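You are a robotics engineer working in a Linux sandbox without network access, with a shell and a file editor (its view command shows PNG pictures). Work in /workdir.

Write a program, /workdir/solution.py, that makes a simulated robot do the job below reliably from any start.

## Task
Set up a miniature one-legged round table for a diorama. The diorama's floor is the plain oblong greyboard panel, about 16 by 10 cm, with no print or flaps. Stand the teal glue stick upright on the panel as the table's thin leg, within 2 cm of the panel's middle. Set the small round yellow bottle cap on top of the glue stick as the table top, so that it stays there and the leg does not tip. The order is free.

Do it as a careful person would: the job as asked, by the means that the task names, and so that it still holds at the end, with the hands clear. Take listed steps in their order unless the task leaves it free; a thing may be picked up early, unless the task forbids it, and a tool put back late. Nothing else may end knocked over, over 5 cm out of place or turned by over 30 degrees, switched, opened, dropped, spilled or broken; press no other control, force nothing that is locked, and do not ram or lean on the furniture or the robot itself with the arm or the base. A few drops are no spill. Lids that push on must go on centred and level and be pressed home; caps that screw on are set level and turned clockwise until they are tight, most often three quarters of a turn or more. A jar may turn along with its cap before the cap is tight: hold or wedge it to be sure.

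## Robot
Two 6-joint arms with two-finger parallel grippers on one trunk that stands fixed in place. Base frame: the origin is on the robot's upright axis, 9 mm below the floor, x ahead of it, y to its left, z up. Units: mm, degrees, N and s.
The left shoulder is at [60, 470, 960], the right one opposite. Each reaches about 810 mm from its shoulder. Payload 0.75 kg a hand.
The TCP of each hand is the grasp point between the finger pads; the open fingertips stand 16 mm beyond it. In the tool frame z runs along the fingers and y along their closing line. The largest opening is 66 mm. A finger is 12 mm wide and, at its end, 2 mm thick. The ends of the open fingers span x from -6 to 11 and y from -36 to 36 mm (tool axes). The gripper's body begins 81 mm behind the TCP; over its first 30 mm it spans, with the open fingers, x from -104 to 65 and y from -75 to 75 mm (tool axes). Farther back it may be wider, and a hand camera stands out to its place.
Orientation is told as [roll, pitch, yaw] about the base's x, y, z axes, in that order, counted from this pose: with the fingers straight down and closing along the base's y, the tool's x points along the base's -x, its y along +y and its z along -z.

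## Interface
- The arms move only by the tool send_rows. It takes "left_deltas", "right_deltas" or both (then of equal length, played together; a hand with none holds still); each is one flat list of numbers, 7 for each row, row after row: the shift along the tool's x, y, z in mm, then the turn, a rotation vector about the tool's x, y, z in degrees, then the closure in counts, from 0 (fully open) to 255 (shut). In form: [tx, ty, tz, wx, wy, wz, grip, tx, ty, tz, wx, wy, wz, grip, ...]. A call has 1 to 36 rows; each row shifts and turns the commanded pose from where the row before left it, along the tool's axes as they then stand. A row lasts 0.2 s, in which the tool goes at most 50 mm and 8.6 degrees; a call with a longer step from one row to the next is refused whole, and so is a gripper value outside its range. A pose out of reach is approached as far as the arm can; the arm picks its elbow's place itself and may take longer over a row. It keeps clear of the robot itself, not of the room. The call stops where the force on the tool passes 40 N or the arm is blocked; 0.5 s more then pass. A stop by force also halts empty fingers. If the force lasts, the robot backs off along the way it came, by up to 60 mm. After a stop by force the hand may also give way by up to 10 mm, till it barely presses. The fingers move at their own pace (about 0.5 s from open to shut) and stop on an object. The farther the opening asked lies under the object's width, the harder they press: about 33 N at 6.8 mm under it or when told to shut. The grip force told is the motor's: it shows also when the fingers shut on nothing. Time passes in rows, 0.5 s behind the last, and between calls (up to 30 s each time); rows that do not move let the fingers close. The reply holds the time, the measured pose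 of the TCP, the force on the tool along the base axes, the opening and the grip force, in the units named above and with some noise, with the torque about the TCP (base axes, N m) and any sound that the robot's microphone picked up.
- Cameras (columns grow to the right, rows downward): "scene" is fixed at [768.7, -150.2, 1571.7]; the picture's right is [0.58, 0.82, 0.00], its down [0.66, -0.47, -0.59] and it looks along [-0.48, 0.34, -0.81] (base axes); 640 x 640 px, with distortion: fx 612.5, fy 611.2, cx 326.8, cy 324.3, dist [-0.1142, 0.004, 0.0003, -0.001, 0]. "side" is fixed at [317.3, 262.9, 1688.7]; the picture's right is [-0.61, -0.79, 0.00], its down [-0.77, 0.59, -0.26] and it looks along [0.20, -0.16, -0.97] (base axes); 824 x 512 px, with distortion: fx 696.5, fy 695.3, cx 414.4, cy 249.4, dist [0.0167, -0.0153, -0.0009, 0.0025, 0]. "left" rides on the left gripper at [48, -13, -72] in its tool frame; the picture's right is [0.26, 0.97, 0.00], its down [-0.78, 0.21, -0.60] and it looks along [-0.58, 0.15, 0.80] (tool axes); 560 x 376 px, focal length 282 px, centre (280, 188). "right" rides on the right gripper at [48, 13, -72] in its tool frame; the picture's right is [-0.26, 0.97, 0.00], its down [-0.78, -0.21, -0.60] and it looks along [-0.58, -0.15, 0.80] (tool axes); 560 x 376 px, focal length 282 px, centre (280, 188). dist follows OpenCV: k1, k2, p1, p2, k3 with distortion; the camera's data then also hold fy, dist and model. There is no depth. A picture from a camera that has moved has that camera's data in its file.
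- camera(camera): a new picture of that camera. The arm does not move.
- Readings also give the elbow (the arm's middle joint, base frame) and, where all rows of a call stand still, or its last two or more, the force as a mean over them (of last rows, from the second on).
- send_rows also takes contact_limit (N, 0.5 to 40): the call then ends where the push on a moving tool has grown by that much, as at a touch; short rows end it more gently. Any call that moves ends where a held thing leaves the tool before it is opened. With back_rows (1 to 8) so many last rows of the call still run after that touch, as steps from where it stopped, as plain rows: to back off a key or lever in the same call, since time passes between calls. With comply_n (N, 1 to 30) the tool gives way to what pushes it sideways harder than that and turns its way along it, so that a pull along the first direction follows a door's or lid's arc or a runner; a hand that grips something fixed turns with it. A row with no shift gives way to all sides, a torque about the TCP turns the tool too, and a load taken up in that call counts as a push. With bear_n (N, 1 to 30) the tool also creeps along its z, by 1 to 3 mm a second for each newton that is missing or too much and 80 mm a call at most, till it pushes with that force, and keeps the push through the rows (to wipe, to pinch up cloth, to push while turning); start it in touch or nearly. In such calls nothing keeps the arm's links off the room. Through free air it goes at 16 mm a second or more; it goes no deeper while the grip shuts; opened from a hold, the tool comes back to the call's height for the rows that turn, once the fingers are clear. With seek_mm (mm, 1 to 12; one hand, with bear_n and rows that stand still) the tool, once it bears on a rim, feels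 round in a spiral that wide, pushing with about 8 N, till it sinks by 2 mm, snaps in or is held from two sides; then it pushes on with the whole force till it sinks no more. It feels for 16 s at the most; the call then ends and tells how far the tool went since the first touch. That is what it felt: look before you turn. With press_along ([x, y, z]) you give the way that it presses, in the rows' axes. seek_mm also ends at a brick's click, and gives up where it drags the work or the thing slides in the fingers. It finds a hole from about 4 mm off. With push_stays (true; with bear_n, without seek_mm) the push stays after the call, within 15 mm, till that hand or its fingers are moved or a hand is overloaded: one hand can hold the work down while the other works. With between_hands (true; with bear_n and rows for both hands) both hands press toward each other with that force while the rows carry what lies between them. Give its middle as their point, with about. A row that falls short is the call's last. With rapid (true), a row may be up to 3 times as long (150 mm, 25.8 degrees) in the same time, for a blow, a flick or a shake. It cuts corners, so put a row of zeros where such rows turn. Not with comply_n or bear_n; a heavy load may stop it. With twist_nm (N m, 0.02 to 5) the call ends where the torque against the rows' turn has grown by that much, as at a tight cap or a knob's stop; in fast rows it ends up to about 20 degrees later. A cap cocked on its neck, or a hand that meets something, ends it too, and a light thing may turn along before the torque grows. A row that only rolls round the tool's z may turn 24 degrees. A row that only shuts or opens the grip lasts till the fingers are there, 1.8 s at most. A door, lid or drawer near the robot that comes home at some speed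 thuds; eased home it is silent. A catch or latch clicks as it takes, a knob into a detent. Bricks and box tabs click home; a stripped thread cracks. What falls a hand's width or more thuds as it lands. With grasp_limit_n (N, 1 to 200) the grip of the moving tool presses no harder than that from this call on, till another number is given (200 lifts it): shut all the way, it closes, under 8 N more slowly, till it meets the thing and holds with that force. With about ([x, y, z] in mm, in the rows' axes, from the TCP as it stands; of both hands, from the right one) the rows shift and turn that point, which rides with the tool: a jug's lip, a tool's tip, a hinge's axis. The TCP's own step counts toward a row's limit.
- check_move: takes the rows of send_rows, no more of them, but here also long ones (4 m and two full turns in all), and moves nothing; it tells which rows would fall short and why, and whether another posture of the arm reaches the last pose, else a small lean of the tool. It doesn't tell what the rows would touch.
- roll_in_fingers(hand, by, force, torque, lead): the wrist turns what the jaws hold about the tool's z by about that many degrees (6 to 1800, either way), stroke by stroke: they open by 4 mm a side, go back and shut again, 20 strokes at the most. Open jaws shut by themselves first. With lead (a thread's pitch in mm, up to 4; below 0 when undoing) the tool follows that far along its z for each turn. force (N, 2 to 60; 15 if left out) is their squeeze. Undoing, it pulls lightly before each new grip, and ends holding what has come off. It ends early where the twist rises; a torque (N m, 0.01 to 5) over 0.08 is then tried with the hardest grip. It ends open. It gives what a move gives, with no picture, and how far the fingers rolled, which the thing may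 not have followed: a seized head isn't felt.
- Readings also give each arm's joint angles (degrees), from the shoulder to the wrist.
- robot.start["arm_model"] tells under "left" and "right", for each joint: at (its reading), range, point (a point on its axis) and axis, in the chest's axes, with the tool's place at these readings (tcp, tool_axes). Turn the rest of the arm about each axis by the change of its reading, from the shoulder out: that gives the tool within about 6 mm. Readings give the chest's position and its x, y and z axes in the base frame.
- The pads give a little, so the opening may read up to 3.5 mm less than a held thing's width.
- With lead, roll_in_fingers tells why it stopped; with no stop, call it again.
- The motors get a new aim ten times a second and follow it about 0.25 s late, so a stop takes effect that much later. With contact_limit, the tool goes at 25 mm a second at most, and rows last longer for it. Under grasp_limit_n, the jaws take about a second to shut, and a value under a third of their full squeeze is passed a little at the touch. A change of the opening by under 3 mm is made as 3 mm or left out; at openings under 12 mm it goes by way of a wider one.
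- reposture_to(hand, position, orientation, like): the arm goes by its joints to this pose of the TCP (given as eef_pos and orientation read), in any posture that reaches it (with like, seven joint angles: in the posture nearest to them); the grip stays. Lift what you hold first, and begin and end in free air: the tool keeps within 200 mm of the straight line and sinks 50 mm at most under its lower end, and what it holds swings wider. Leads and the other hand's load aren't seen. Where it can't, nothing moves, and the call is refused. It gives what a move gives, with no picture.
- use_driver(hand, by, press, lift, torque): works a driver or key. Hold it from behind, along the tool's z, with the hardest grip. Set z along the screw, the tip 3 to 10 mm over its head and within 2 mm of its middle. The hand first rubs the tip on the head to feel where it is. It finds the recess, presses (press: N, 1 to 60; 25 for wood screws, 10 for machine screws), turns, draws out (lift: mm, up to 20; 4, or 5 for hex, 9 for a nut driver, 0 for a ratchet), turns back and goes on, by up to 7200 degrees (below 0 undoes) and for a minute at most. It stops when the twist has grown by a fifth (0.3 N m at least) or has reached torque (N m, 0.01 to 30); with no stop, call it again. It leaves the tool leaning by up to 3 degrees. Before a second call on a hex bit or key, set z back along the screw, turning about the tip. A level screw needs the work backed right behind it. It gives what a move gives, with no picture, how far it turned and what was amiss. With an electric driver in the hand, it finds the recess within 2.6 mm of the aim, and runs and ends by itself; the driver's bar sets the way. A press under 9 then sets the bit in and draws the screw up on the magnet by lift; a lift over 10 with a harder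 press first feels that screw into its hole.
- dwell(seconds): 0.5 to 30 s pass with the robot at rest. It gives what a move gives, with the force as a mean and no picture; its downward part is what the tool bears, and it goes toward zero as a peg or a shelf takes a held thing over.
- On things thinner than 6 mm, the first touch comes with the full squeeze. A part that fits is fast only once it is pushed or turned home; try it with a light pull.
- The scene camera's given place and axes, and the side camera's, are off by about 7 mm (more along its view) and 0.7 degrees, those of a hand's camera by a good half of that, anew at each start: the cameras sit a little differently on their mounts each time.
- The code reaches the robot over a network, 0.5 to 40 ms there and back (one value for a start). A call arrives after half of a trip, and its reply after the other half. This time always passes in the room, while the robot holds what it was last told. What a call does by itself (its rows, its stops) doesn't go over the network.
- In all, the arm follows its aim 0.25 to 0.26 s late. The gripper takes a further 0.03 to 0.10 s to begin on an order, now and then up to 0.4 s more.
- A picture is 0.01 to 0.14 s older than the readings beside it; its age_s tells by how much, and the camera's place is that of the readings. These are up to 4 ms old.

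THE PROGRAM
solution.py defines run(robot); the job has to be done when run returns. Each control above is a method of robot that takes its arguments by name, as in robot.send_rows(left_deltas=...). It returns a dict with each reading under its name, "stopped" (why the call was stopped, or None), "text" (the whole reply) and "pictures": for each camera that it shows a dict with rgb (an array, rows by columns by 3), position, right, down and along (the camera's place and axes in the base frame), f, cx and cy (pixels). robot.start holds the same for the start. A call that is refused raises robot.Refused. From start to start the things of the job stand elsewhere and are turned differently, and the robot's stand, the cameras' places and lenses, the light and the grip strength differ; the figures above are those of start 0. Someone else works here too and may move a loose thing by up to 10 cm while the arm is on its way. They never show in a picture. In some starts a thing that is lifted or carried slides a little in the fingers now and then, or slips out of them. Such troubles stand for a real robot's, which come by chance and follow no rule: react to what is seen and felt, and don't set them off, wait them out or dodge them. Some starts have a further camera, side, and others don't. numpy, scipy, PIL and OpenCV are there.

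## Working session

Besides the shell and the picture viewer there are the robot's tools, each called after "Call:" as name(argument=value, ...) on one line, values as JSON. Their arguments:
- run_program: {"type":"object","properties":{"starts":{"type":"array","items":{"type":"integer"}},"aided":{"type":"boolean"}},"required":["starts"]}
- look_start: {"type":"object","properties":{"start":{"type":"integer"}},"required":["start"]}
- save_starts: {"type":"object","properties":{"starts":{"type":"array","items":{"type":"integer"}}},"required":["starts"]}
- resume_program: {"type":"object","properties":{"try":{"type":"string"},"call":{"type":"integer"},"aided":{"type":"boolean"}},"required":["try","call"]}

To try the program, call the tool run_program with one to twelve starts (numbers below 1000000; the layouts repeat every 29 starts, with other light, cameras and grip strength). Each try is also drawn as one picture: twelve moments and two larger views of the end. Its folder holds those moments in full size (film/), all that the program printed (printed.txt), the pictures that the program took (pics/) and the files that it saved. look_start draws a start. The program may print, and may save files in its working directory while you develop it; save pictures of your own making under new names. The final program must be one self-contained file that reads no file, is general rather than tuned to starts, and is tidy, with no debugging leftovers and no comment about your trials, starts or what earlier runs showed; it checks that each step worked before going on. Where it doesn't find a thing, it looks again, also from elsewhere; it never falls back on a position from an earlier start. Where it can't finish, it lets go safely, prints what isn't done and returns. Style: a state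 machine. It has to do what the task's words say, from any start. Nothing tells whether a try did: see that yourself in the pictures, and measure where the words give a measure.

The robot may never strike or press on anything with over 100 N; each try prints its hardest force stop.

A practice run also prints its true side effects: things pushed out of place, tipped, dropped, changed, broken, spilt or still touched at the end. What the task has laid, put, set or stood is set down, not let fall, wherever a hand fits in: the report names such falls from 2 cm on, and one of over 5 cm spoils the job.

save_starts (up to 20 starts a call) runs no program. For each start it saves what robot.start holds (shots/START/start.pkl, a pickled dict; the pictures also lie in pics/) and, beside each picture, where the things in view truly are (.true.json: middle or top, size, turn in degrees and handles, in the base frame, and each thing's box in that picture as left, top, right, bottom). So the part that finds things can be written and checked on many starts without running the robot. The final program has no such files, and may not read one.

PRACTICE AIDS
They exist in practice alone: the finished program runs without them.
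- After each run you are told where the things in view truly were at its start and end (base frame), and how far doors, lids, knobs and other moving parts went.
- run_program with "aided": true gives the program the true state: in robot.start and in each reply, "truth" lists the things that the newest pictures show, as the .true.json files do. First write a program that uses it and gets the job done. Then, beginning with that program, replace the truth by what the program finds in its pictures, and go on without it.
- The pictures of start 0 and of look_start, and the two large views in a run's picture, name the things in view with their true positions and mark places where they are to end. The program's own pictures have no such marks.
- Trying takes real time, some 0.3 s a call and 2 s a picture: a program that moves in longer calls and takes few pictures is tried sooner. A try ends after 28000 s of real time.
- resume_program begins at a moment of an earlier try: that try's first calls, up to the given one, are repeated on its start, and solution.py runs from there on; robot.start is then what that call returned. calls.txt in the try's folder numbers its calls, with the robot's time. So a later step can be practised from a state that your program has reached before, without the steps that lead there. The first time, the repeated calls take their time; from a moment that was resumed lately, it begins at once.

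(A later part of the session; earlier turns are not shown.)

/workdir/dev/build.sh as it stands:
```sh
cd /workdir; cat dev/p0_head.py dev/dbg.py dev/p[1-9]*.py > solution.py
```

View /workdir/runs/030_start858031/film.png

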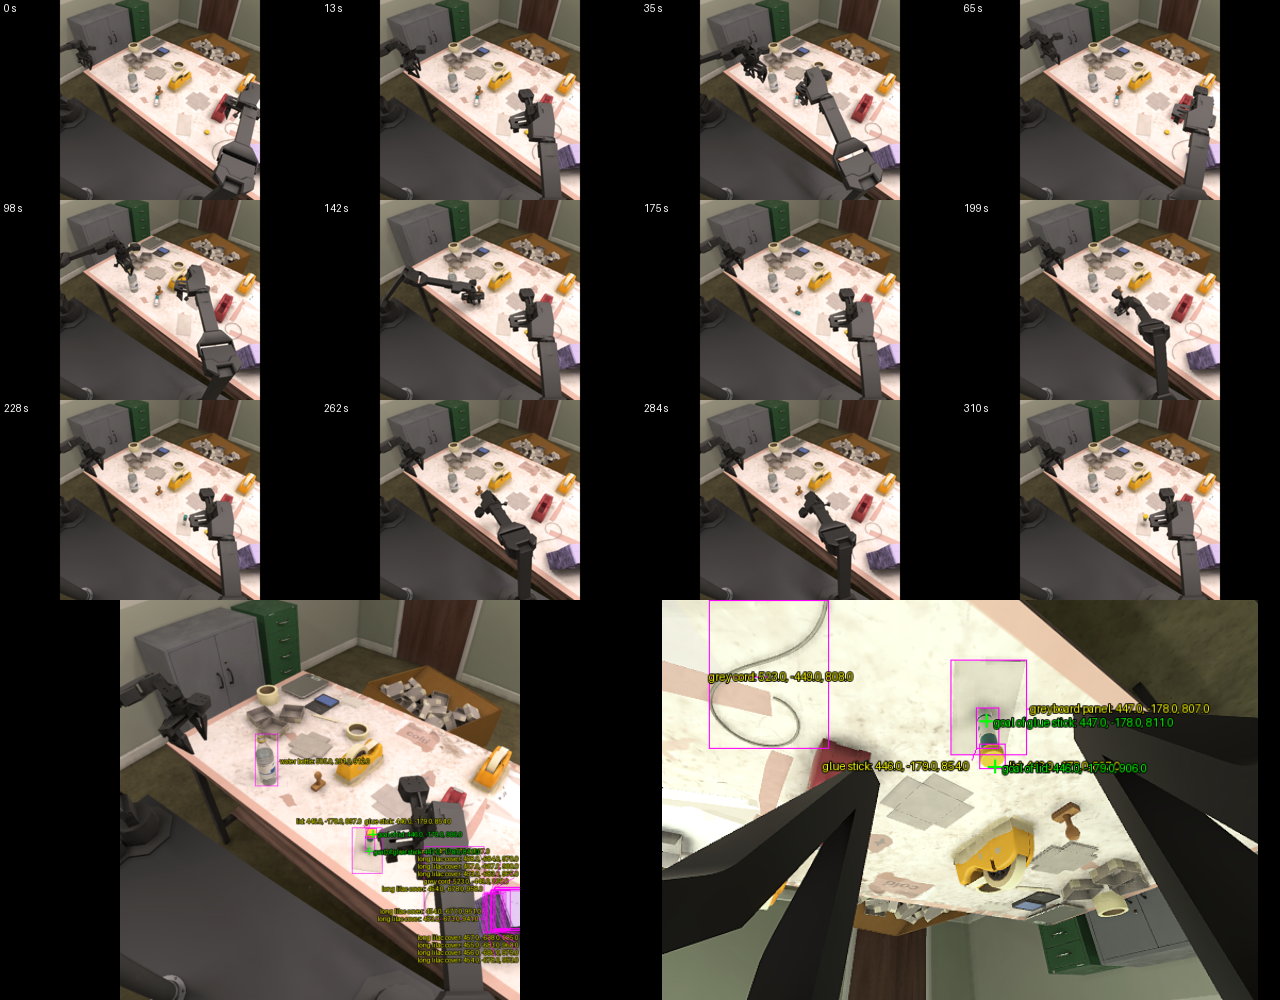

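Call:
run_program(starts=[685272,216083,393176,312916,49474,372235,423273,186727,167463,279688,90894,344361])

```text
start 685272: the program ran to its end; ended at 155 s after 113 calls; force stops 0; side effects: none; picture: runs/031_start685272/film.png
truly, at the start (base frame, mm): glue stick middle [473.0, 64.0, 853.0], turned -87.0 degrees; greyboard panel middle [485.0, -80.0, 807.0], turned 47.0 degrees; lid middle [554.0, -273.0, 812.0], turned 84.0 degrees; grey cord middle [550.0, -388.0, 808.0]; lot stamp middle [661.0, 168.0, 843.0], turned 174.0 degrees; water bottle middle [666.0, 268.0, 912.0], turned 45.0 degrees; blank wall middle [690.0, -175.0, 806.0], turned to 0.0 degrees (shut 0.0, open 90.0)
truly, at the end (base frame, mm): glue stick middle [486.0, -80.0, 855.0], turned -55.0 degrees; greyboard panel middle [485.0, -80.0, 807.0], turned 47.0 degrees; lid middle [485.0, -80.0, 900.0], turned 116.0 degrees; grey cord middle [550.0, -388.0, 808.0]; water bottle middle [666.0, 268.0, 912.0], turned 45.0 degrees
truly, parts that move: blank wall turns from 0 (shut) to 90 (open) degrees: 0 at the start, 0 to 0 on the way, 0 at the end; blank wall turns from 0 (shut) to 90 (open) degrees: 0 at the start, 0 to 0 on the way, 0 at the end; tape roll turns from 0 (shut) to 360 (open) degrees: 0 at the start, 0 to 0 on the way, 0 at the end; blank wall turns from 0 (shut) to 90 (open) degrees: 0 at the start, 0 to 0 on the way, 0 at the end; blank wall turns from 0 (shut) to 90 (open) degrees: 0 at the start, 0 to 0 on the way, 0 at the end; blank wall turns from 0 (shut) to 90 (open) degrees: 0 at the start, 0 to 0 on the way, 0 at the end; blank wall turns from 0 (shut) to 90 (open) degrees: 0 at the start, 0 to 0 on the way, 0 at the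 end; blank wall turns from 0 (shut) to 90 (open) degrees: 0 at the start, 0 to 0 on the way, 0 at the end
Done: the stick stands 1 mm from the panel's middle with the cap on top.

start 216083: the program ran to its end; ended at 263 s after 175 calls; force stops 0; side effects: none; picture: runs/031_start216083/film.png
truly, at the start (base frame, mm): glue stick middle [426.0, 151.0, 815.0], turned 63.0 degrees; greyboard panel middle [551.0, 79.0, 804.0], turned 78.0 degrees; lid middle [503.0, -196.0, 810.0], turned 93.0 degrees; grey cord middle [528.0, -359.0, 805.0]; lot stamp middle [540.0, 256.0, 841.0], turned -177.0 degrees; blank wall middle [620.0, -60.0, 804.0], turned to 0.0 degrees (shut 0.0, open 90.0); blank wall middle [683.0, -130.0, 804.0], turned to 0.0 degrees (shut 0.0, open 90.0); greyboard blank middle [686.0, -64.0, 804.0], turned 87.0 degrees; tape dispenser middle [726.0, -238.0, 850.0], turned 9.0 degrees; tape roll middle [704.0, 149.0, 875.0], turned to 0.0 degrees (shut 0.0, open 360.0); blank wall middle [690.0, 2.0, 804.0], turned to 0.0 degrees (shut 0.0, open 90.0); water bottle middle [502.0, 489.0, 910.0], turned 20.0 degrees; blank wall middle [752.0, -67.0, 804.0], turned to 0.0 degrees (shut 0.0, open 90.0); blank wall middle [629.0, 375.0, 804.0], turned to 0.0 degrees (shut 0.0, open 90.0); blank wall middle [630.0, 375.0, 805.0], turned to 0.0 degrees (shut 0.0, open 90.0); blank wall middle [630.0, 380.0, 807.0], turned to 0.0 degrees (shut 0.0, open 90.0)
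truly, at the end (base frame, mm): glue stick middle [551.0, 78.0, 853.0], turned 106.0 degrees; greyboard panel middle [551.0, 79.0, 804.0], turned 78.0 degrees; lid middle [551.0, 78.0, 898.0], turned 106.0 degrees; water bottle middle [502.0, 489.0, 910.0], turned 20.0 degrees; lot stamp middle [540.0, 256.0, 841.0], turned -177.0 degrees; grey cord middle [528.0, -359.0, 805.0]; long lilac cover middle [549.0, -618.0, 982.0], turned 135.0 degrees; long lilac cover middle [544.0, -609.0, 955.0], turned 135.0 degrees; long lilac cover middle [544.0, -614.0, 962.0], turned 136.0 degrees; long lilac cover middle [546.0, -614.0, 965.0], turned 135.0 degrees; long lilac cover middle [549.0, -617.0, 977.0], turned 135.0 degrees; long lilac cover middle [548.0, -616.0, 972.0], turned 135.0 degrees; long lilac cover middle [544.0, -608.0, 948.0], turned 135.0 degrees; long lilac cover middle [544.0, -609.0, 950.0], turned 135.0 degrees; long lilac cover middle [550.0, -619.0, 979.0], turned 135.0 degrees; long lilac cover middle [551.0, -620.0, 984.0], turned 135.0 degrees
truly, parts that move: blank wall turns from 0 (shut) to 90 (open) degrees: 0 at the start, 0 to 0 on the way, 0 at the end; blank wall turns from 0 (shut) to 90 (open) degrees: 0 at the start, 0 to 0 on the way, 0 at the end; tape roll turns from 0 (shut) to 360 (open) degrees: 0 at the start, 0 to 0 on the way, 0 at the end; blank wall turns from 0 (shut) to 90 (open) degrees: 0 at the start, 0 to 0 on the way, 0 at the end; blank wall turns from 0 (shut) to 90 (open) degrees: 0 at the start, 0 to 0 on the way, 0 at the end; blank wall turns from 0 (shut) to 90 (open) degrees: 0 at the start, 0 to 0 on the way, 0 at the end; blank wall turns from 0 (shut) to 90 (open) degrees: 0 at the start, 0 to 0 on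 the way, 0 at the end; blank wall turns from 0 (shut) to 90 (open) degrees: 0 at the start, 0 to 0 on the way, 0 at the end
Done: the stick stands 1 mm from the panel's middle with the cap on top.

start 393176: the program ran to its end; ended at 162 s after 125 calls; force stops 0; side effects: none; picture: runs/031_start393176/film.png
truly, at the start (base frame, mm): glue stick middle [353.0, 88.0, 821.0], turned 9.0 degrees; greyboard panel middle [442.0, 8.0, 810.0], turned 88.0 degrees; lid middle [366.0, -138.0, 816.0], turned 93.0 degrees; lot stamp middle [400.0, 315.0, 847.0], turned -177.0 degrees; grey cord middle [547.0, -364.0, 811.0]; blank wall middle [620.0, -56.0, 810.0], turned to 0.0 degrees (shut 0.0, open 90.0)
truly, at the end (base frame, mm): glue stick middle [440.0, 9.0, 861.0], turned 89.0 degrees; greyboard panel middle [442.0, 8.0, 810.0], turned 88.0 degrees; lid middle [439.0, 8.0, 908.0], turned -175.0 degrees; lot stamp middle [400.0, 315.0, 847.0], turned -177.0 degrees; water bottle middle [330.0, 575.0, 916.0], turned -174.0 degrees; grey cord middle [547.0, -364.0, 811.0]; long lilac cover middle [553.0, -615.0, 988.0], turned 135.0 degrees; long lilac cover middle [548.0, -606.0, 961.0], turned 135.0 degrees; long lilac cover middle [548.0, -611.0, 968.0], turned 136.0 degrees; long lilac cover middle [550.0, -611.0, 971.0], turned 135.0 degrees; long lilac cover middle [553.0, -614.0, 983.0], turned 136.0 degrees; long lilac cover middle [552.0, -613.0, 978.0], turned 136.0 degrees; long lilac cover middle [548.0, -605.0, 954.0], turned 136.0 degrees; long lilac cover middle [548.0, -606.0, 956.0], turned 136.0 degrees; long lilac cover middle [554.0, -616.0, 985.0], turned 135.0 degrees; long lilac cover middle [555.0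, -617.0, 990.0], turned 136.0 degrees
truly, parts that move: blank wall turns from 0 (shut) to 90 (open) degrees: 0 at the start, 0 to 0 on the way, 0 at the end; blank wall turns from 0 (shut) to 90 (open) degrees: 0 at the start, 0 to 0 on the way, 0 at the end; blank wall turns from 0 (shut) to 90 (open) degrees: 0 at the start, 0 to 0 on the way, 0 at the end; blank wall turns from 0 (shut) to 90 (open) degrees: 0 at the start, 0 to 0 on the way, 0 at the end; tape roll turns from 0 (shut) to 360 (open) degrees: 0 at the start, 0 to 0 on the way, 0 at the end; blank wall turns from 0 (shut) to 90 (open) degrees: 0 at the start, 0 to 0 on the way, 0 at the end; blank wall turns from 0 (shut) to 90 (open) degrees: 0 at the start, 0 to 0 on the way, 0 at the end; blank wall turns from 0 (shut) to 90 (open) degrees: 0 at the start, 0 to 0 on the way, 0 at the end
Done: the stick stands 0 mm from the panel's middle with the cap on top.

start 312916: the program ran to its end; ended at 151 s after 120 calls; force stops 0; side effects: none; picture: runs/031_start312916/film.png
truly, at the start (base frame, mm): glue stick middle [389.0, 298.0, 846.0], turned -80.0 degrees; greyboard panel middle [504.0, 157.0, 802.0], turned 147.0 degrees; lid middle [504.0, -56.0, 808.0], turned 89.0 degrees; water bottle middle [429.0, 473.0, 908.0], turned 36.0 degrees; blank wall middle [627.0, -106.0, 802.0], turned to 0.0 degrees (shut 0.0, open 90.0); lot stamp middle [573.0, 393.0, 839.0], turned 179.0 degrees; blank wall middle [701.0, -49.0, 802.0], turned to 0.0 degrees (shut 0.0, open 90.0); greyboard blank middle [693.0, -115.0, 802.0], turned 83.0 degrees; tape roll middle [725.0, 96.0, 873.0], turned to 0.0 degrees (shut 0.0, open 360.0); blank wall middle [684.0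, -180.0, 802.0], turned to 0.0 degrees (shut 0.0, open 90.0); blank wall middle [669.0, 333.0, 807.0], turned to 0.0 degrees (shut 0.0, open 90.0); blank wall middle [668.0, 332.0, 805.0], turned to 0.0 degrees (shut 0.0, open 90.0); blank wall middle [668.0, 327.0, 804.0], turned to 0.0 degrees (shut 0.0, open 90.0); blank wall middle [666.0, 327.0, 802.0], turned to 0.0 degrees (shut 0.0, open 90.0)
truly, at the end (base frame, mm): glue stick middle [507.0, 156.0, 848.0], turned -90.0 degrees; greyboard panel middle [504.0, 157.0, 802.0], turned 147.0 degrees; lid middle [505.0, 156.0, 890.0], turned 128.0 degrees; water bottle middle [429.0, 473.0, 908.0], turned 36.0 degrees; lot stamp middle [573.0, 393.0, 839.0], turned 179.0 degrees; grey cord middle [566.0, -389.0, 803.0]; long lilac cover middle [516.0, -658.0, 980.0], turned 131.0 degrees; long lilac cover middle [513.0, -649.0, 953.0], turned 131.0 degrees; long lilac cover middle [512.0, -654.0, 961.0], turned 132.0 degrees; long lilac cover middle [514.0, -654.0, 963.0], turned 131.0 degrees; long lilac cover middle [517.0, -657.0, 975.0], turned 131.0 degrees; long lilac cover middle [516.0, -656.0, 970.0], turned 131.0 degrees; long lilac cover middle [512.0, -648.0, 946.0], turned 131.0 degrees; long lilac cover middle [512.0, -649.0, 949.0], turned 131.0 degrees; long lilac cover middle [511.0, -644.0, 937.0], turned 131.0 degrees; long lilac cover middle [517.0, -654.0, 965.0], turned 131.0 degrees
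truly, parts that move: blank wall turns from 0 (shut) to 90 (open) degrees: 0 at the start, 0 to 0 on the way, 0 at the end; blank wall turns from 0 (shut) to 90 (open) degrees: 0 at the start, 0 to 0 on the way, 0 at the end; tape roll turns from 0 (shut) to 360 (open) degrees: 0 at the start, 0 to 0 on the way, 0 at the end; blank wall turns from 0 (shut) to 90 (open) degrees: 0 at the start, 0 to 0 on the way, 0 at the end; blank wall turns from 0 (shut) to 90 (open) degrees: 0 at the start, 0 to 0 on the way, 0 at the end; blank wall turns from 0 (shut) to 90 (open) degrees: 0 at the start, 0 to 0 on the way, 0 at the end; blank wall turns from 0 (shut) to 90 (open) degrees: 0 at the start, 0 to 0 on the way, 0 at the end; blank wall turns from 0 (shut) to 90 (open) degrees: 0 at the start, 0 to 0 on the way, 0 at the end
Done: the stick stands 0 mm from the panel's middle with the cap on top.

start 49474: the program ran to its end; ended at 176 s after 139 calls; force stops 0; side effects: none; picture: runs/031_start49474/film.png
truly, at the start (base frame, mm): glue stick middle [519.0, 312.0, 856.0], turned -166.0 degrees; greyboard panel middle [508.0, 151.0, 810.0], turned 129.0 degrees; lid middle [516.0, -33.0, 815.0], turned 91.0 degrees; water bottle middle [442.0, 574.0, 915.0], turned 19.0 degrees; blank wall middle [642.0, -125.0, 809.0], turned to 0.0 degrees (shut 0.0, open 90.0); lot stamp middle [566.0, 419.0, 846.0], turned -179.0 degrees; blank wall middle [713.0, -64.0, 809.0], turned to 0.0 degrees (shut 0.0, open 90.0); tape roll middle [731.0, 81.0, 881.0], turned to 0.0 degrees (shut 0.0, open 360.0); greyboard blank middle [708.0, -130.0, 809.0], turned 85.0 degrees; blank wall middle [703.0, -196.0, 809.0], turned to 0.0 degrees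 (shut 0.0, open 90.0)
truly, at the end (base frame, mm): glue stick middle [507.0, 152.0, 858.0], turned 167.0 degrees; greyboard panel middle [508.0, 151.0, 810.0], turned 129.0 degrees; lid middle [507.0, 152.0, 903.0], turned 111.0 degrees; water bottle middle [442.0, 574.0, 915.0], turned 19.0 degrees; lot stamp middle [566.0, 419.0, 846.0], turned -179.0 degrees; grey cord middle [564.0, -386.0, 811.0]
truly, parts that move: blank wall turns from 0 (shut) to 90 (open) degrees: 0 at the start, 0 to 0 on the way, 0 at the end; blank wall turns from 0 (shut) to 90 (open) degrees: 0 at the start, 0 to 0 on the way, 0 at the end; tape roll turns from 0 (shut) to 360 (open) degrees: 0 at the start, 0 to 0 on the way, 0 at the end; blank wall turns from 0 (shut) to 90 (open) degrees: 0 at the start, 0 to 0 on the way, 0 at the end; blank wall turns from 0 (shut) to 90 (open) degrees: 0 at the start, 0 to 0 on the way, 0 at the end; blank wall turns from 0 (shut) to 90 (open) degrees: 0 at the start, 0 to 0 on the way, 0 at the end; blank wall turns from 0 (shut) to 90 (open) degrees: 0 at the start, 0 to 0 on the way, 0 at the end; blank wall turns from 0 (shut) to 90 (open) degrees: 0 at the start, 0 to 0 on the way, 0 at the end
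Done: the stick stands 1 mm from the panel's middle with the cap on top.

start 372235: the program ran to its end; ended at 337 s after 189 calls; force stops 0; side effects: none; picture: runs/031_start372235/film.png
truly, at the start (base frame, mm): glue stick middle [467.0, 250.0, 815.0], turned 85.0 degrees; greyboard panel middle [495.0, 76.0, 805.0], turned 113.0 degrees; lid middle [449.0, -144.0, 810.0], turned 95.0 degrees; lot stamp middle [469.0, 310.0, 841.0], turned -175.0 degrees; blank wall middle [616.0, -62.0, 804.0], turned to 0.0 degrees (shut 0.0, open 90.0); grey cord middle [530.0, -321.0, 806.0]; greyboard blank middle [682.0, -63.0, 804.0], turned 89.0 degrees; blank wall middle [681.0, -129.0, 804.0], turned to 0.0 degrees (shut 0.0, open 90.0); blank wall middle [683.0, 3.0, 804.0], turned to 0.0 degrees (shut 0.0, open 90.0); tape roll middle [691.0, 150.0, 876.0], turned to 0.0 degrees (shut 0.0, open 360.0)
truly, at the end (base frame, mm): glue stick middle [495.0, 76.0, 857.0], turned 109.0 degrees; greyboard panel middle [495.0, 76.0, 805.0], turned 113.0 degrees; lid middle [495.0, 76.0, 904.0], turned 125.0 degrees; lot stamp middle [469.0, 310.0, 841.0], turned -175.0 degrees; grey cord middle [530.0, -321.0, 806.0]; long lilac cover middle [566.0, -622.0, 982.0], turned 137.0 degrees; long lilac cover middle [562.0, -614.0, 956.0], turned 137.0 degrees; long lilac cover middle [561.0, -618.0, 963.0], turned 138.0 degrees; long lilac cover middle [563.0, -618.0, 965.0], turned 137.0 degrees; long lilac cover middle [566.0, -621.0, 977.0], turned 138.0 degrees; long lilac cover middle [565.0, -621.0, 972.0], turned 138.0 degrees; long lilac cover middle [561.0, -612.0, 948.0], turned 137.0 degrees; long lilac cover middle [561.0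, -614.0, 951.0], turned 137.0 degrees; long lilac cover middle [559.0, -609.0, 939.0], turned 137.0 degrees; long lilac cover middle [567.0, -623.0, 980.0], turned 137.0 degrees; long lilac cover middle [569.0, -624.0, 985.0], turned 138.0 degrees
truly, parts that move: blank wall turns from 0 (shut) to 90 (open) degrees: 0 at the start, 0 to 0 on the way, 0 at the end; blank wall turns from 0 (shut) to 90 (open) degrees: 0 at the start, 0 to 0 on the way, 0 at the end; blank wall turns from 0 (shut) to 90 (open) degrees: 0 at the start, 0 to 0 on the way, 0 at the end; tape roll turns from 0 (shut) to 360 (open) degrees: 0 at the start, 0 to 0 on the way, 0 at the end; blank wall turns from 0 (shut) to 90 (open) degrees: 0 at the start, 0 to 0 on the way, 0 at the end; blank wall turns from 0 (shut) to 90 (open) degrees: 0 at the start, 0 to 0 on the way, 0 at the end; blank wall turns from 0 (shut) to 90 (open) degrees: 0 at the start, 0 to 0 on the way, 0 at the end; blank wall turns from 0 (shut) to 90 (open) degrees: 0 at the start, 0 to 0 on the way, 0 at the end
Done: the stick stands 2 mm from the panel's middle with the cap on top.

start 423273: the program ran to its end; ended at 250 s after 238 calls; force stops 0; side effects: none; picture: runs/031_start423273/film.png
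truly, at the start (base frame, mm): glue stick middle [526.0, 61.0, 839.0], turned 117.0 degrees; greyboard panel middle [567.0, -76.0, 794.0], turned 164.0 degrees; lid middle [554.0, -175.0, 800.0], turned 84.0 degrees; lot stamp middle [665.0, 265.0, 831.0], turned 174.0 degrees
truly, at the end (base frame, mm): glue stick middle [567.0, -75.0, 841.0], turned 127.0 degrees; greyboard panel middle [567.0, -76.0, 794.0], turned 164.0 degrees; lid middle [567.0, -75.0, 883.0], turned 65.0 degrees; grey cord middle [567.0, -436.0, 795.0]
truly, parts that move: blank wall turns from 0 (shut) to 90 (open) degrees: 0 at the start, 0 to 0 on the way, 0 at the end; tape roll turns from 0 (shut) to 360 (open) degrees: 0 at the start, 0 to 0 on the way, 0 at the end; blank wall turns from 0 (shut) to 90 (open) degrees: 0 at the start, 0 to 0 on the way, 0 at the end; blank wall turns from 0 (shut) to 90 (open) degrees: 0 at the start, 0 to 0 on the way, 0 at the end; blank wall turns from 0 (shut) to 90 (open) degrees: 0 at the start, 0 to 0 on the way, 0 at the end; blank wall turns from 0 (shut) to 90 (open) degrees: 0 at the start, 0 to 0 on the way, 0 at the end; blank wall turns from 0 (shut) to 90 (open) degrees: 0 at the start, 0 to 0 on the way, 0 at the end; blank wall turns from 0 (shut) to 90 (open) degrees: 0 at the start, 0 to 0 on the way, 0 at the end
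Done: the stick stands 1 mm from the panel's middle with the cap on top.

start 186727: the program ran to its end; ended at 437 s after 208 calls; force stops 0; side effects: none; picture: runs/031_start186727/film.png
truly, at the start (base frame, mm): glue stick middle [589.0, 20.0, 813.0], turned 74.0 degrees; greyboard panel middle [497.0, -71.0, 802.0], turned 175.0 degrees; lid middle [566.0, -241.0, 807.0], turned 87.0 degrees; lot stamp middle [652.0, 205.0, 838.0], turned 177.0 degrees; grey cord middle [646.0, -379.0, 803.0]; blank wall middle [699.0, -95.0, 802.0], turned to 0.0 degrees (shut 0.0, open 90.0); long lilac cover middle [559.0, -615.0, 896.0], turned 129.0 degrees; long lilac cover middle [560.0, -621.0, 910.0], turned 129.0 degrees; long lilac cover middle [559.0, -615.0, 893.0], turned 129.0 degrees; long lilac cover middle [560.0, -623.0, 917.0], turned 129.0 degrees; long lilac cover middle [561.0, -625.0, 922.0], turned 128.0 degrees; long lilac cover middle [557.0, -608.0, 874.0], turned 129.0 degrees; long lilac cover middle [562.0, -626.0, 929.0], turned 129.0 degrees; long lilac cover middle [561.0, -623.0, 915.0], turned 129.0 degrees; long lilac cover middle [559.0, -612.0, 884.0], turned 129.0 degrees; long lilac cover middle [558.0, -620.0, 903.0], turned 129.0 degrees
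truly, at the end (base frame, mm): glue stick middle [497.0, -73.0, 852.0], turned 30.0 degrees; greyboard panel middle [497.0, -71.0, 802.0], turned 175.0 degrees; lid middle [496.0, -73.0, 897.0], turned 107.0 degrees; water bottle middle [593.0, 512.0, 907.0], turned 42.0 degrees; long lilac cover middle [568.0, -642.0, 980.0], turned 129.0 degrees; long lilac cover middle [565.0, -633.0, 953.0], turned 129.0 degrees; long lilac cover middle [564.0, -638.0, 960.0], turned 130.0 degrees; long lilac cover middle [566.0, -638.0, 963.0], turned 129.0 degrees; long lilac cover middle [569.0, -642.0, 975.0], turned 129.0 degrees; long lilac cover middle [568.0, -641.0, 970.0], turned 129.0 degrees; long lilac cover middle [565.0, -632.0, 946.0], turned 129.0 degrees; long lilac cover middle [565.0, -633.0, 948.0], turned 129.0 degrees; long lilac cover middle [563.0, -628.0, 936.0], turned 129.0 degrees; long lilac cover middle [564.0, -636.0, 951.0], turned 129.0 degrees; long lilac cover middle [569.0, -644.0, 977.0], turned 129.0 degrees; long lilac cover middle [565.0, -639.0, 958.0], turned 129.0 degrees
truly, parts that move: blank wall turns from 0 (shut) to 90 (open) degrees: 0 at the start, 0 to 0 on the way, 0 at the end; blank wall turns from 0 (shut) to 90 (open) degrees: 0 at the start, 0 to 0 on the way, 0 at the end; blank wall turns from 0 (shut) to 90 (open) degrees: 0 at the start, 0 to 0 on the way, 0 at the end; tape roll turns from 0 (shut) to 360 (open) degrees: 0 at the start, 0 to 0 on the way, 0 at the end; blank wall turns from 0 (shut) to 90 (open) degrees: 0 at the start, 0 to 0 on the way, 0 at the end; blank wall turns from 0 (shut) to 90 (open) degrees: 0 at the start, 0 to 0 on the way, 0 at the end; blank wall turns from 0 (shut) to 90 (open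) degrees: 0 at the start, 0 to 0 on the way, 0 at the end; blank wall turns from 0 (shut) to 90 (open) degrees: 0 at the start, 0 to 0 on the way, 0 at the end
Setback in APPROACH: the glue stick is not seen where it was
Done: the stick stands 3 mm from the panel's middle with the cap on top.

start 167463: the program ran to its end; ended at 449 s after 353 calls; force stops 0; side effects: none; picture: runs/031_start167463/film.png
truly, at the start (base frame, mm): glue stick middle [580.0, 198.0, 845.0], turned -108.0 degrees; greyboard panel middle [544.0, 79.0, 796.0], turned 91.0 degrees; lid middle [576.0, -54.0, 801.0], turned 93.0 degrees; lot stamp middle [609.0, 399.0, 832.0], turned -177.0 degrees; grey cord middle [573.0, -322.0, 797.0]; blank wall middle [698.0, -21.0, 796.0], turned to 0.0 degrees (shut 0.0, open 90.0)
truly, at the end (base frame, mm): glue stick middle [544.0, 78.0, 847.0], turned -127.0 degrees; greyboard panel middle [544.0, 79.0, 796.0], turned 91.0 degrees; lid middle [543.0, 78.0, 894.0], turned 104.0 degrees; grey cord middle [573.0, -322.0, 797.0]; lot stamp middle [609.0, 399.0, 832.0], turned -177.0 degrees
truly, parts that move: blank wall turns from 0 (shut) to 90 (open) degrees: 0 at the start, 0 to 0 on the way, 0 at the end; tape roll turns from 0 (shut) to 360 (open) degrees: 0 at the start, 0 to 0 on the way, 0 at the end; blank wall turns from 0 (shut) to 90 (open) degrees: 0 at the start, 0 to 0 on the way, 0 at the end; blank wall turns from 0 (shut) to 90 (open) degrees: 0 at the start, 0 to 0 on the way, 0 at the end; blank wall turns from 0 (shut) to 90 (open) degrees: 0 at the start, 0 to 0 on the way, 0 at the end; blank wall turns from 0 (shut) to 90 (open) degrees: 0 at the start, 0 to 0 on the way,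 0 at the end; blank wall turns from 0 (shut) to 90 (open) degrees: 0 at the start, 0 to 0 on the way, 0 at the end; blank wall turns from 0 (shut) to 90 (open) degrees: 0 at the start, 0 to 0 on the way, 0 at the end
Done: the stick stands 2 mm from the panel's middle with the cap on top.

start 279688: the program ran to its end; ended at 201 s after 174 calls; force stops 0; side effects: none; picture: runs/031_start279688/film.png
truly, at the start (base frame, mm): glue stick middle [537.0, 331.0, 859.0], turned -35.0 degrees; greyboard panel middle [452.0, 168.0, 810.0], turned 45.0 degrees; lid middle [514.0, -48.0, 815.0], turned 87.0 degrees; lot stamp middle [599.0, 398.0, 846.0], turned 177.0 degrees; water bottle middle [607.0, 663.0, 915.0], turned 45.0 degrees; blank wall middle [694.0, 354.0, 814.0], turned to 0.0 degrees (shut 0.0, open 90.0); blank wall middle [693.0, 352.0, 812.0], turned to 0.0 degrees (shut 0.0, open 90.0); blank wall middle [692.0, 348.0, 811.0], turned to 0.0 degrees (shut 0.0, open 90.0); blank wall middle [691.0, 347.0, 809.0], turned to 0.0 degrees (shut 0.0, open 90.0); blank wall middle [637.0, -84.0, 809.0], turned to 0.0 degrees (shut 0.0, open 90.0)
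truly, at the end (base frame, mm): glue stick middle [451.0, 167.0, 861.0], turned -59.0 degrees; greyboard panel middle [452.0, 168.0, 810.0], turned 45.0 degrees; lid middle [451.0, 166.0, 908.0], turned 116.0 degrees; grey cord middle [540.0, -362.0, 811.0]; long lilac cover middle [503.0, -618.0, 944.0], turned 129.0 degrees; long lilac cover middle [501.0, -616.0, 937.0], turned 129.0 degrees; long lilac cover middle [500.0, -614.0, 929.0], turned 129.0 degrees; long lilac cover middle [504.0, -618.0, 939.0], turned 129.0 degrees; long lilac cover middle [500.0, -612.0, 925.0], turned 129.0 degrees; long lilac cover middle [500.0, -614.0, 927.0], turned 129.0 degrees; long lilac cover middle [500.0, -612.0, 922.0], turned 129.0 degrees; long lilac cover middle [499.0, -610.0, 918.0], turned 129.0 degrees; long lilac cover middle [500.0, -613.0, 920.0], turned 129.0 degrees; long lilac cover middle [499.0, -611.0, 915.0], turned 129.0 degrees; long lilac cover middle [497.0, -609.0, 910.0], turned 129.0 degrees; long lilac cover middle [498.0, -611.0, 913.0], turned 129.0 degrees
truly, parts that move: blank wall turns from 0 (shut) to 90 (open) degrees: 0 at the start, 0 to 0 on the way, 0 at the end; blank wall turns from 0 (shut) to 90 (open) degrees: 0 at the start, 0 to 0 on the way, 0 at the end; blank wall turns from 0 (shut) to 90 (open) degrees: 0 at the start, 0 to 0 on the way, 0 at the end; blank wall turns from 0 (shut) to 90 (open) degrees: 0 at the start, 0 to 0 on the way, 0 at the end; blank wall turns from 0 (shut) to 90 (open) degrees: 0 at the start, 0 to 0 on the way, 0 at the end; blank wall turns from 0 (shut) to 90 (open) degrees: 0 at the start, 0 to 0 on the way, 0 at the end; blank wall turns from 0 (shut) to 90 (open) degrees: 0 at the start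, 0 to 0 on the way, 0 at the end; blank wall turns from 0 (shut) to 90 (open) degrees: 0 at the start, 0 to 0 on the way, 0 at the end
Done: the stick stands 2 mm from the panel's middle with the cap on top.

start 90894: the program ran to its end; ended at 275 s after 138 calls; force stops 0; side effects: none; picture: runs/031_start90894/film.png
truly, at the start (base frame, mm): glue stick middle [503.0, 80.0, 817.0], turned 119.0 degrees; greyboard panel middle [447.0, -178.0, 807.0], turned -155.0 degrees; lid middle [473.0, -326.0, 812.0], turned 83.0 degrees; lot stamp middle [584.0, 114.0, 843.0], turned 173.0 degrees; water bottle middle [505.0, 291.0, 912.0], turned 49.0 degrees; grey cord middle [523.0, -449.0, 808.0]; blank wall middle [619.0, -149.0, 807.0], turned to 0.0 degrees (shut 0.0, open 90.0); tape roll middle [735.0, 43.0, 878.0], turned to 0.0 degrees (shut 0.0, open 360.0); blank wall middle [698.0, -99.0, 807.0], turned to 0.0 degrees (shut 0.0, open 90.0); long lilac cover middle [454.0, -678.0, 958.0], turned 126.0 degrees; long lilac cover middle [453.0, -673.0, 941.0], turned 125.0 degrees; long lilac cover middle [451.0, -671.0, 934.0], turned 126.0 degrees; long lilac cover middle [454.0, -677.0, 951.0], turned 126.0 degrees; long lilac cover middle [451.0, -669.0, 927.0], turned 125.0 degrees; long lilac cover middle [454.0, -678.0, 953.0], turned 126.0 degrees; long lilac cover middle [450.0, -668.0, 922.0], turned 126.0 degrees
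truly, at the end (base frame, mm): glue stick middle [448.0, -178.0, 854.0], turned 45.0 degrees; greyboard panel middle [447.0, -178.0, 807.0], turned -155.0 degrees; lid middle [448.0, -179.0, 897.0], turned 104.0 degrees; water bottle middle [505.0, 291.0, 912.0], turned 49.0 degrees; grey cord middle [523.0, -449.0, 808.0]; long lilac cover middle [457.0, -687.0, 985.0], turned 126.0 degrees; long lilac cover middle [454.0, -678.0, 958.0], turned 126.0 degrees; long lilac cover middle [455.0, -683.0, 968.0], turned 126.0 degrees; long lilac cover middle [457.0, -687.0, 980.0], turned 126.0 degrees; long lilac cover middle [453.0, -683.0, 965.0], turned 126.0 degrees; long lilac cover middle [456.0, -686.0, 975.0], turned 126.0 degrees; long lilac cover middle [454.0, -677.0, 951.0], turned 126.0 degrees; long lilac cover middle [454.0, -678.0, 953.0], turned 126.0 degrees; long lilac cover middle [459.0, -690.0, 987.0], turned 126.0 degrees; long lilac cover middle [458.0, -689.0, 982.0], turned 125.0 degrees; long lilac cover middle [458.0, -684.0, 970.0], turned 126.0 degrees
truly, parts that move: blank wall turns from 0 (shut) to 90 (open) degrees: 0 at the start, 0 to 0 on the way, 0 at the end; tape roll turns from 0 (shut) to 360 (open) degrees: 0 at the start, 0 to 0 on the way, 0 at the end; blank wall turns from 0 (shut) to 90 (open) degrees: 0 at the start, 0 to 0 on the way, 0 at the end; blank wall turns from 0 (shut) to 90 (open) degrees: 0 at the start, 0 to 0 on the way, 0 at the end; blank wall turns from 0 (shut) to 90 (open) degrees: 0 at the start, 0 to 0 on the way, 0 at the end; blank wall turns from 0 (shut) to 90 (open) degrees: 0 at the start, 0 to 0 on the way, 0 at the end; blank wall turns from 0 (shut) to 90 (open) degrees: 0 at the start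, 0 to 0 on the way, 0 at the end; blank wall turns from 0 (shut) to 90 (open) degrees: 0 at the start, 0 to 0 on the way, 0 at the end
Done: the stick stands 0 mm from the panel's middle with the cap on top.

start 344361: the program ran to its end; ended at 128 s after 82 calls; force stops 0; side effects: none; picture: runs/031_start344361/film.png
truly, at the start (base frame, mm): glue stick middle [416.0, 327.0, 849.0], turned 46.0 degrees; greyboard panel middle [480.0, 197.0, 802.0], turned -19.0 degrees; lid middle [518.0, -1.0, 808.0], turned 97.0 degrees; water bottle middle [367.0, 584.0, 908.0], turned -144.0 degrees; lot stamp middle [525.0, 452.0, 839.0], turned -173.0 degrees; blank wall middle [645.0, -17.0, 802.0], turned to 0.0 degrees (shut 0.0, open 90.0); blank wall middle [626.0, 423.0, 805.0], turned to 0.0 degrees (shut 0.0, open 90.0); blank wall middle [624.0, 418.0, 802.0], turned to 0.0 degrees (shut 0.0, open 90.0); blank wall middle [627.0, 424.0, 807.0], turned to 0.0 degrees (shut 0.0, open 90.0); blank wall middle [626.0, 418.0, 804.0], turned to 0.0 degrees (shut 0.0, open 90.0)
truly, at the end (base frame, mm): glue stick middle [478.0, 194.0, 851.0], turned 36.0 degrees; greyboard panel middle [480.0, 197.0, 802.0], turned -19.0 degrees; lid middle [478.0, 194.0, 895.0], turned 167.0 degrees; water bottle middle [367.0, 584.0, 908.0], turned -144.0 degrees; lot stamp middle [525.0, 452.0, 839.0], turned -173.0 degrees; grey cord middle [579.0, -301.0, 803.0]; long lilac cover middle [606.0, -570.0, 954.0], turned 139.0 degrees; long lilac cover middle [606.0, -570.0, 949.0], turned 139.0 degrees; long lilac cover middle [605.0, -569.0, 946.0], turned 139.0 degrees; long lilac cover middle [614.0, -580.0, 983.0], turned 139.0 degrees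; long lilac cover middle [604.0, -565.0, 937.0], turned 139.0 degrees; long lilac cover middle [606.0, -568.0, 942.0], turned 139.0 degrees; long lilac cover middle [604.0, -567.0, 934.0], turned 139.0 degrees; long lilac cover middle [601.0, -562.0, 922.0], turned 138.0 degrees; long lilac cover middle [605.0, -565.0, 932.0], turned 139.0 degrees; long lilac cover middle [600.0, -561.0, 918.0], turned 139.0 degrees
truly, parts that move: blank wall turns from 0 (shut) to 90 (open) degrees: 0 at the start, 0 to 0 on the way, 0 at the end; blank wall turns from 0 (shut) to 90 (open) degrees: 0 at the start, 0 to 0 on the way, 0 at the end; blank wall turns from 0 (shut) to 90 (open) degrees: 0 at the start, 0 to 0 on the way, 0 at the end; blank wall turns from 0 (shut) to 90 (open) degrees: 0 at the start, 0 to 0 on the way, 0 at the end; blank wall turns from 0 (shut) to 90 (open) degrees: 0 at the start, 0 to 0 on the way, 0 at the end; blank wall turns from 0 (shut) to 90 (open) degrees: 0 at the start, 0 to 0 on the way, 0 at the end; blank wall turns from 0 (shut) to 90 (open) degrees: 0 at the start, 0 to 0 on the way, 0 at the end; blank wall turns from 0 (shut) to 90 (open) degrees: 0 at the start, 0 to 0 on the way, 0 at the end
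Done: the stick stands 2 mm from the panel's middle with the cap on top.
```

View /workdir/runs/031_start167463/film.png

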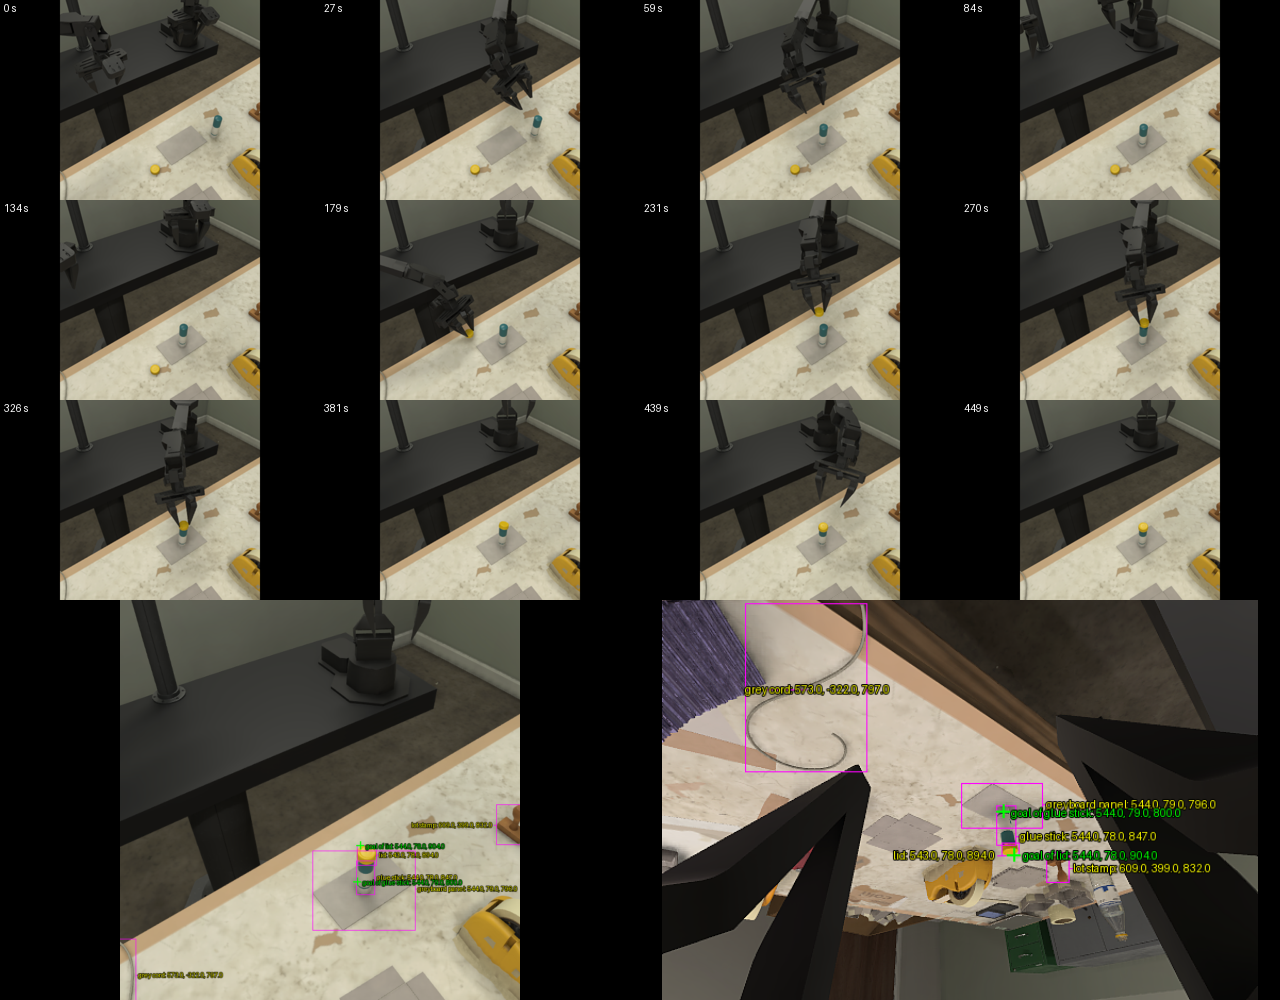

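```bash
cd /workdir; cat > dev/seq.py <<'P'
# the call pattern of stripped runs: numbers = send_rows in a row, c = one picture, C = all cameras
import sys,glob,itertools
for d in sorted(glob.glob('/workdir/runs/%s*'%sys.argv[1])):
    L=[l.split()[-1] for l in open(d+'/calls.txt')]
    o=[]
    for k,g in itertools.groupby(L):
        n=len(list(g)); o.append(str(n) if k=='send_rows' else ('c' if n==1 else 'C') if k=='camera' else 'R')
    print(d.split('_start')[1],''.join(o))
P
python dev/seq.py 030; python dev/seq.py 031
```

```text
186612 R2C3c1c4c3C1c11C1c1c4c3C1C28c4C
187214 R2C3c1c4c2C1c9C1c1c4c2C1C21c4C
201622 R2C2c1c4c2C1c11C1c1c4c2C1C30c4C
217998 R2C2C4C4C3c1c4c2C1c9C1c1c4c3C1c10C1c1c4c2C1C20c4C
223611 R2C3c1c4c2C1c9C1c1c4c2C1C14c5C
303904 R2C2c1c4c2C1c11C2C4C4C3c1c4c2C1c10C2c1c4c2C1C38c5C
327059 R2C3c1c4c3C1c11C1c1c4c3C1C37c4C
541410 R2C3C2R2R1C2C3c1c4c3C1c9C1c1c4c2C1c11C1c1c4c2C1C15c5C
623614 R2C2c1c4c2C1c11C1c1c4c2C1C47c4C
673129 R2C2c1c4c2C1c11C2c1c4c2C1C27c4C
858031 R2C3C4C4C3c1c4c3C1c10C1c1c4c2C1c10C1c1c4c3C1C31c4C
861560 R2C4C4C4C3c1c4c2C1c11C1c1c4c2C1c10C1c1C4c2C1C14c4C
167463 R2C2c1c4c2C1c12C2C4C4C3c1c4c2C1c10C2c1c4c2C1C18c1C15c1C24c1C17c1C25c1C25c1C15c4C2c1c4c2C1C21c4C
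186727 R2C3C4C4C3C1C2R2R1C2C4C4C3c1c4c2C1C1c10C2C3c1c4c2C1c11C1c1c4c2C1C23c4C
216083 R2C2c1c4c2C1c10C1c1c4c3C1c12C1c1c4c2C1c9C2c1c4c2C1C41c4C
279688 R2C2c1c4c2C1c11C1c1c4c2C1C28c1C33c1C31c4C
312916 R2C2c1c4c2C1c10C1c1c4c2C1C51c4C
344361 R2C3c1c4c2C1c10C1c1c4c2C1C12c4C
372235 R2C3C4C4C3c1c4c2C1c11C1c1c4c2C1c10C1c1c4c2C1c10C1c1c4c2C1C33c4C
393176 R2C3c1c4c2C1c10C1c1c4c2C1C33c1C15c5C
423273 R2C2c1c4c2C1c11C2c1c4c2C1C31c1C43c1C28c1C18c1C23c4C
49474 R2C2c1c4c2C1C1c10C1c1c4c2C1C23c1C17c1C13c4C
685272 R2C2c1c4c2C1c11C1c1c4c2C1C25c1C12c4C
90894 R2C3C4C4C3c1c4c2C1c10C1c1c4c2C1c9C1c1c4c2C1C15c4C
```

```bash
cd /workdir; sh dev/build.sh
```

```text
(no output)
```

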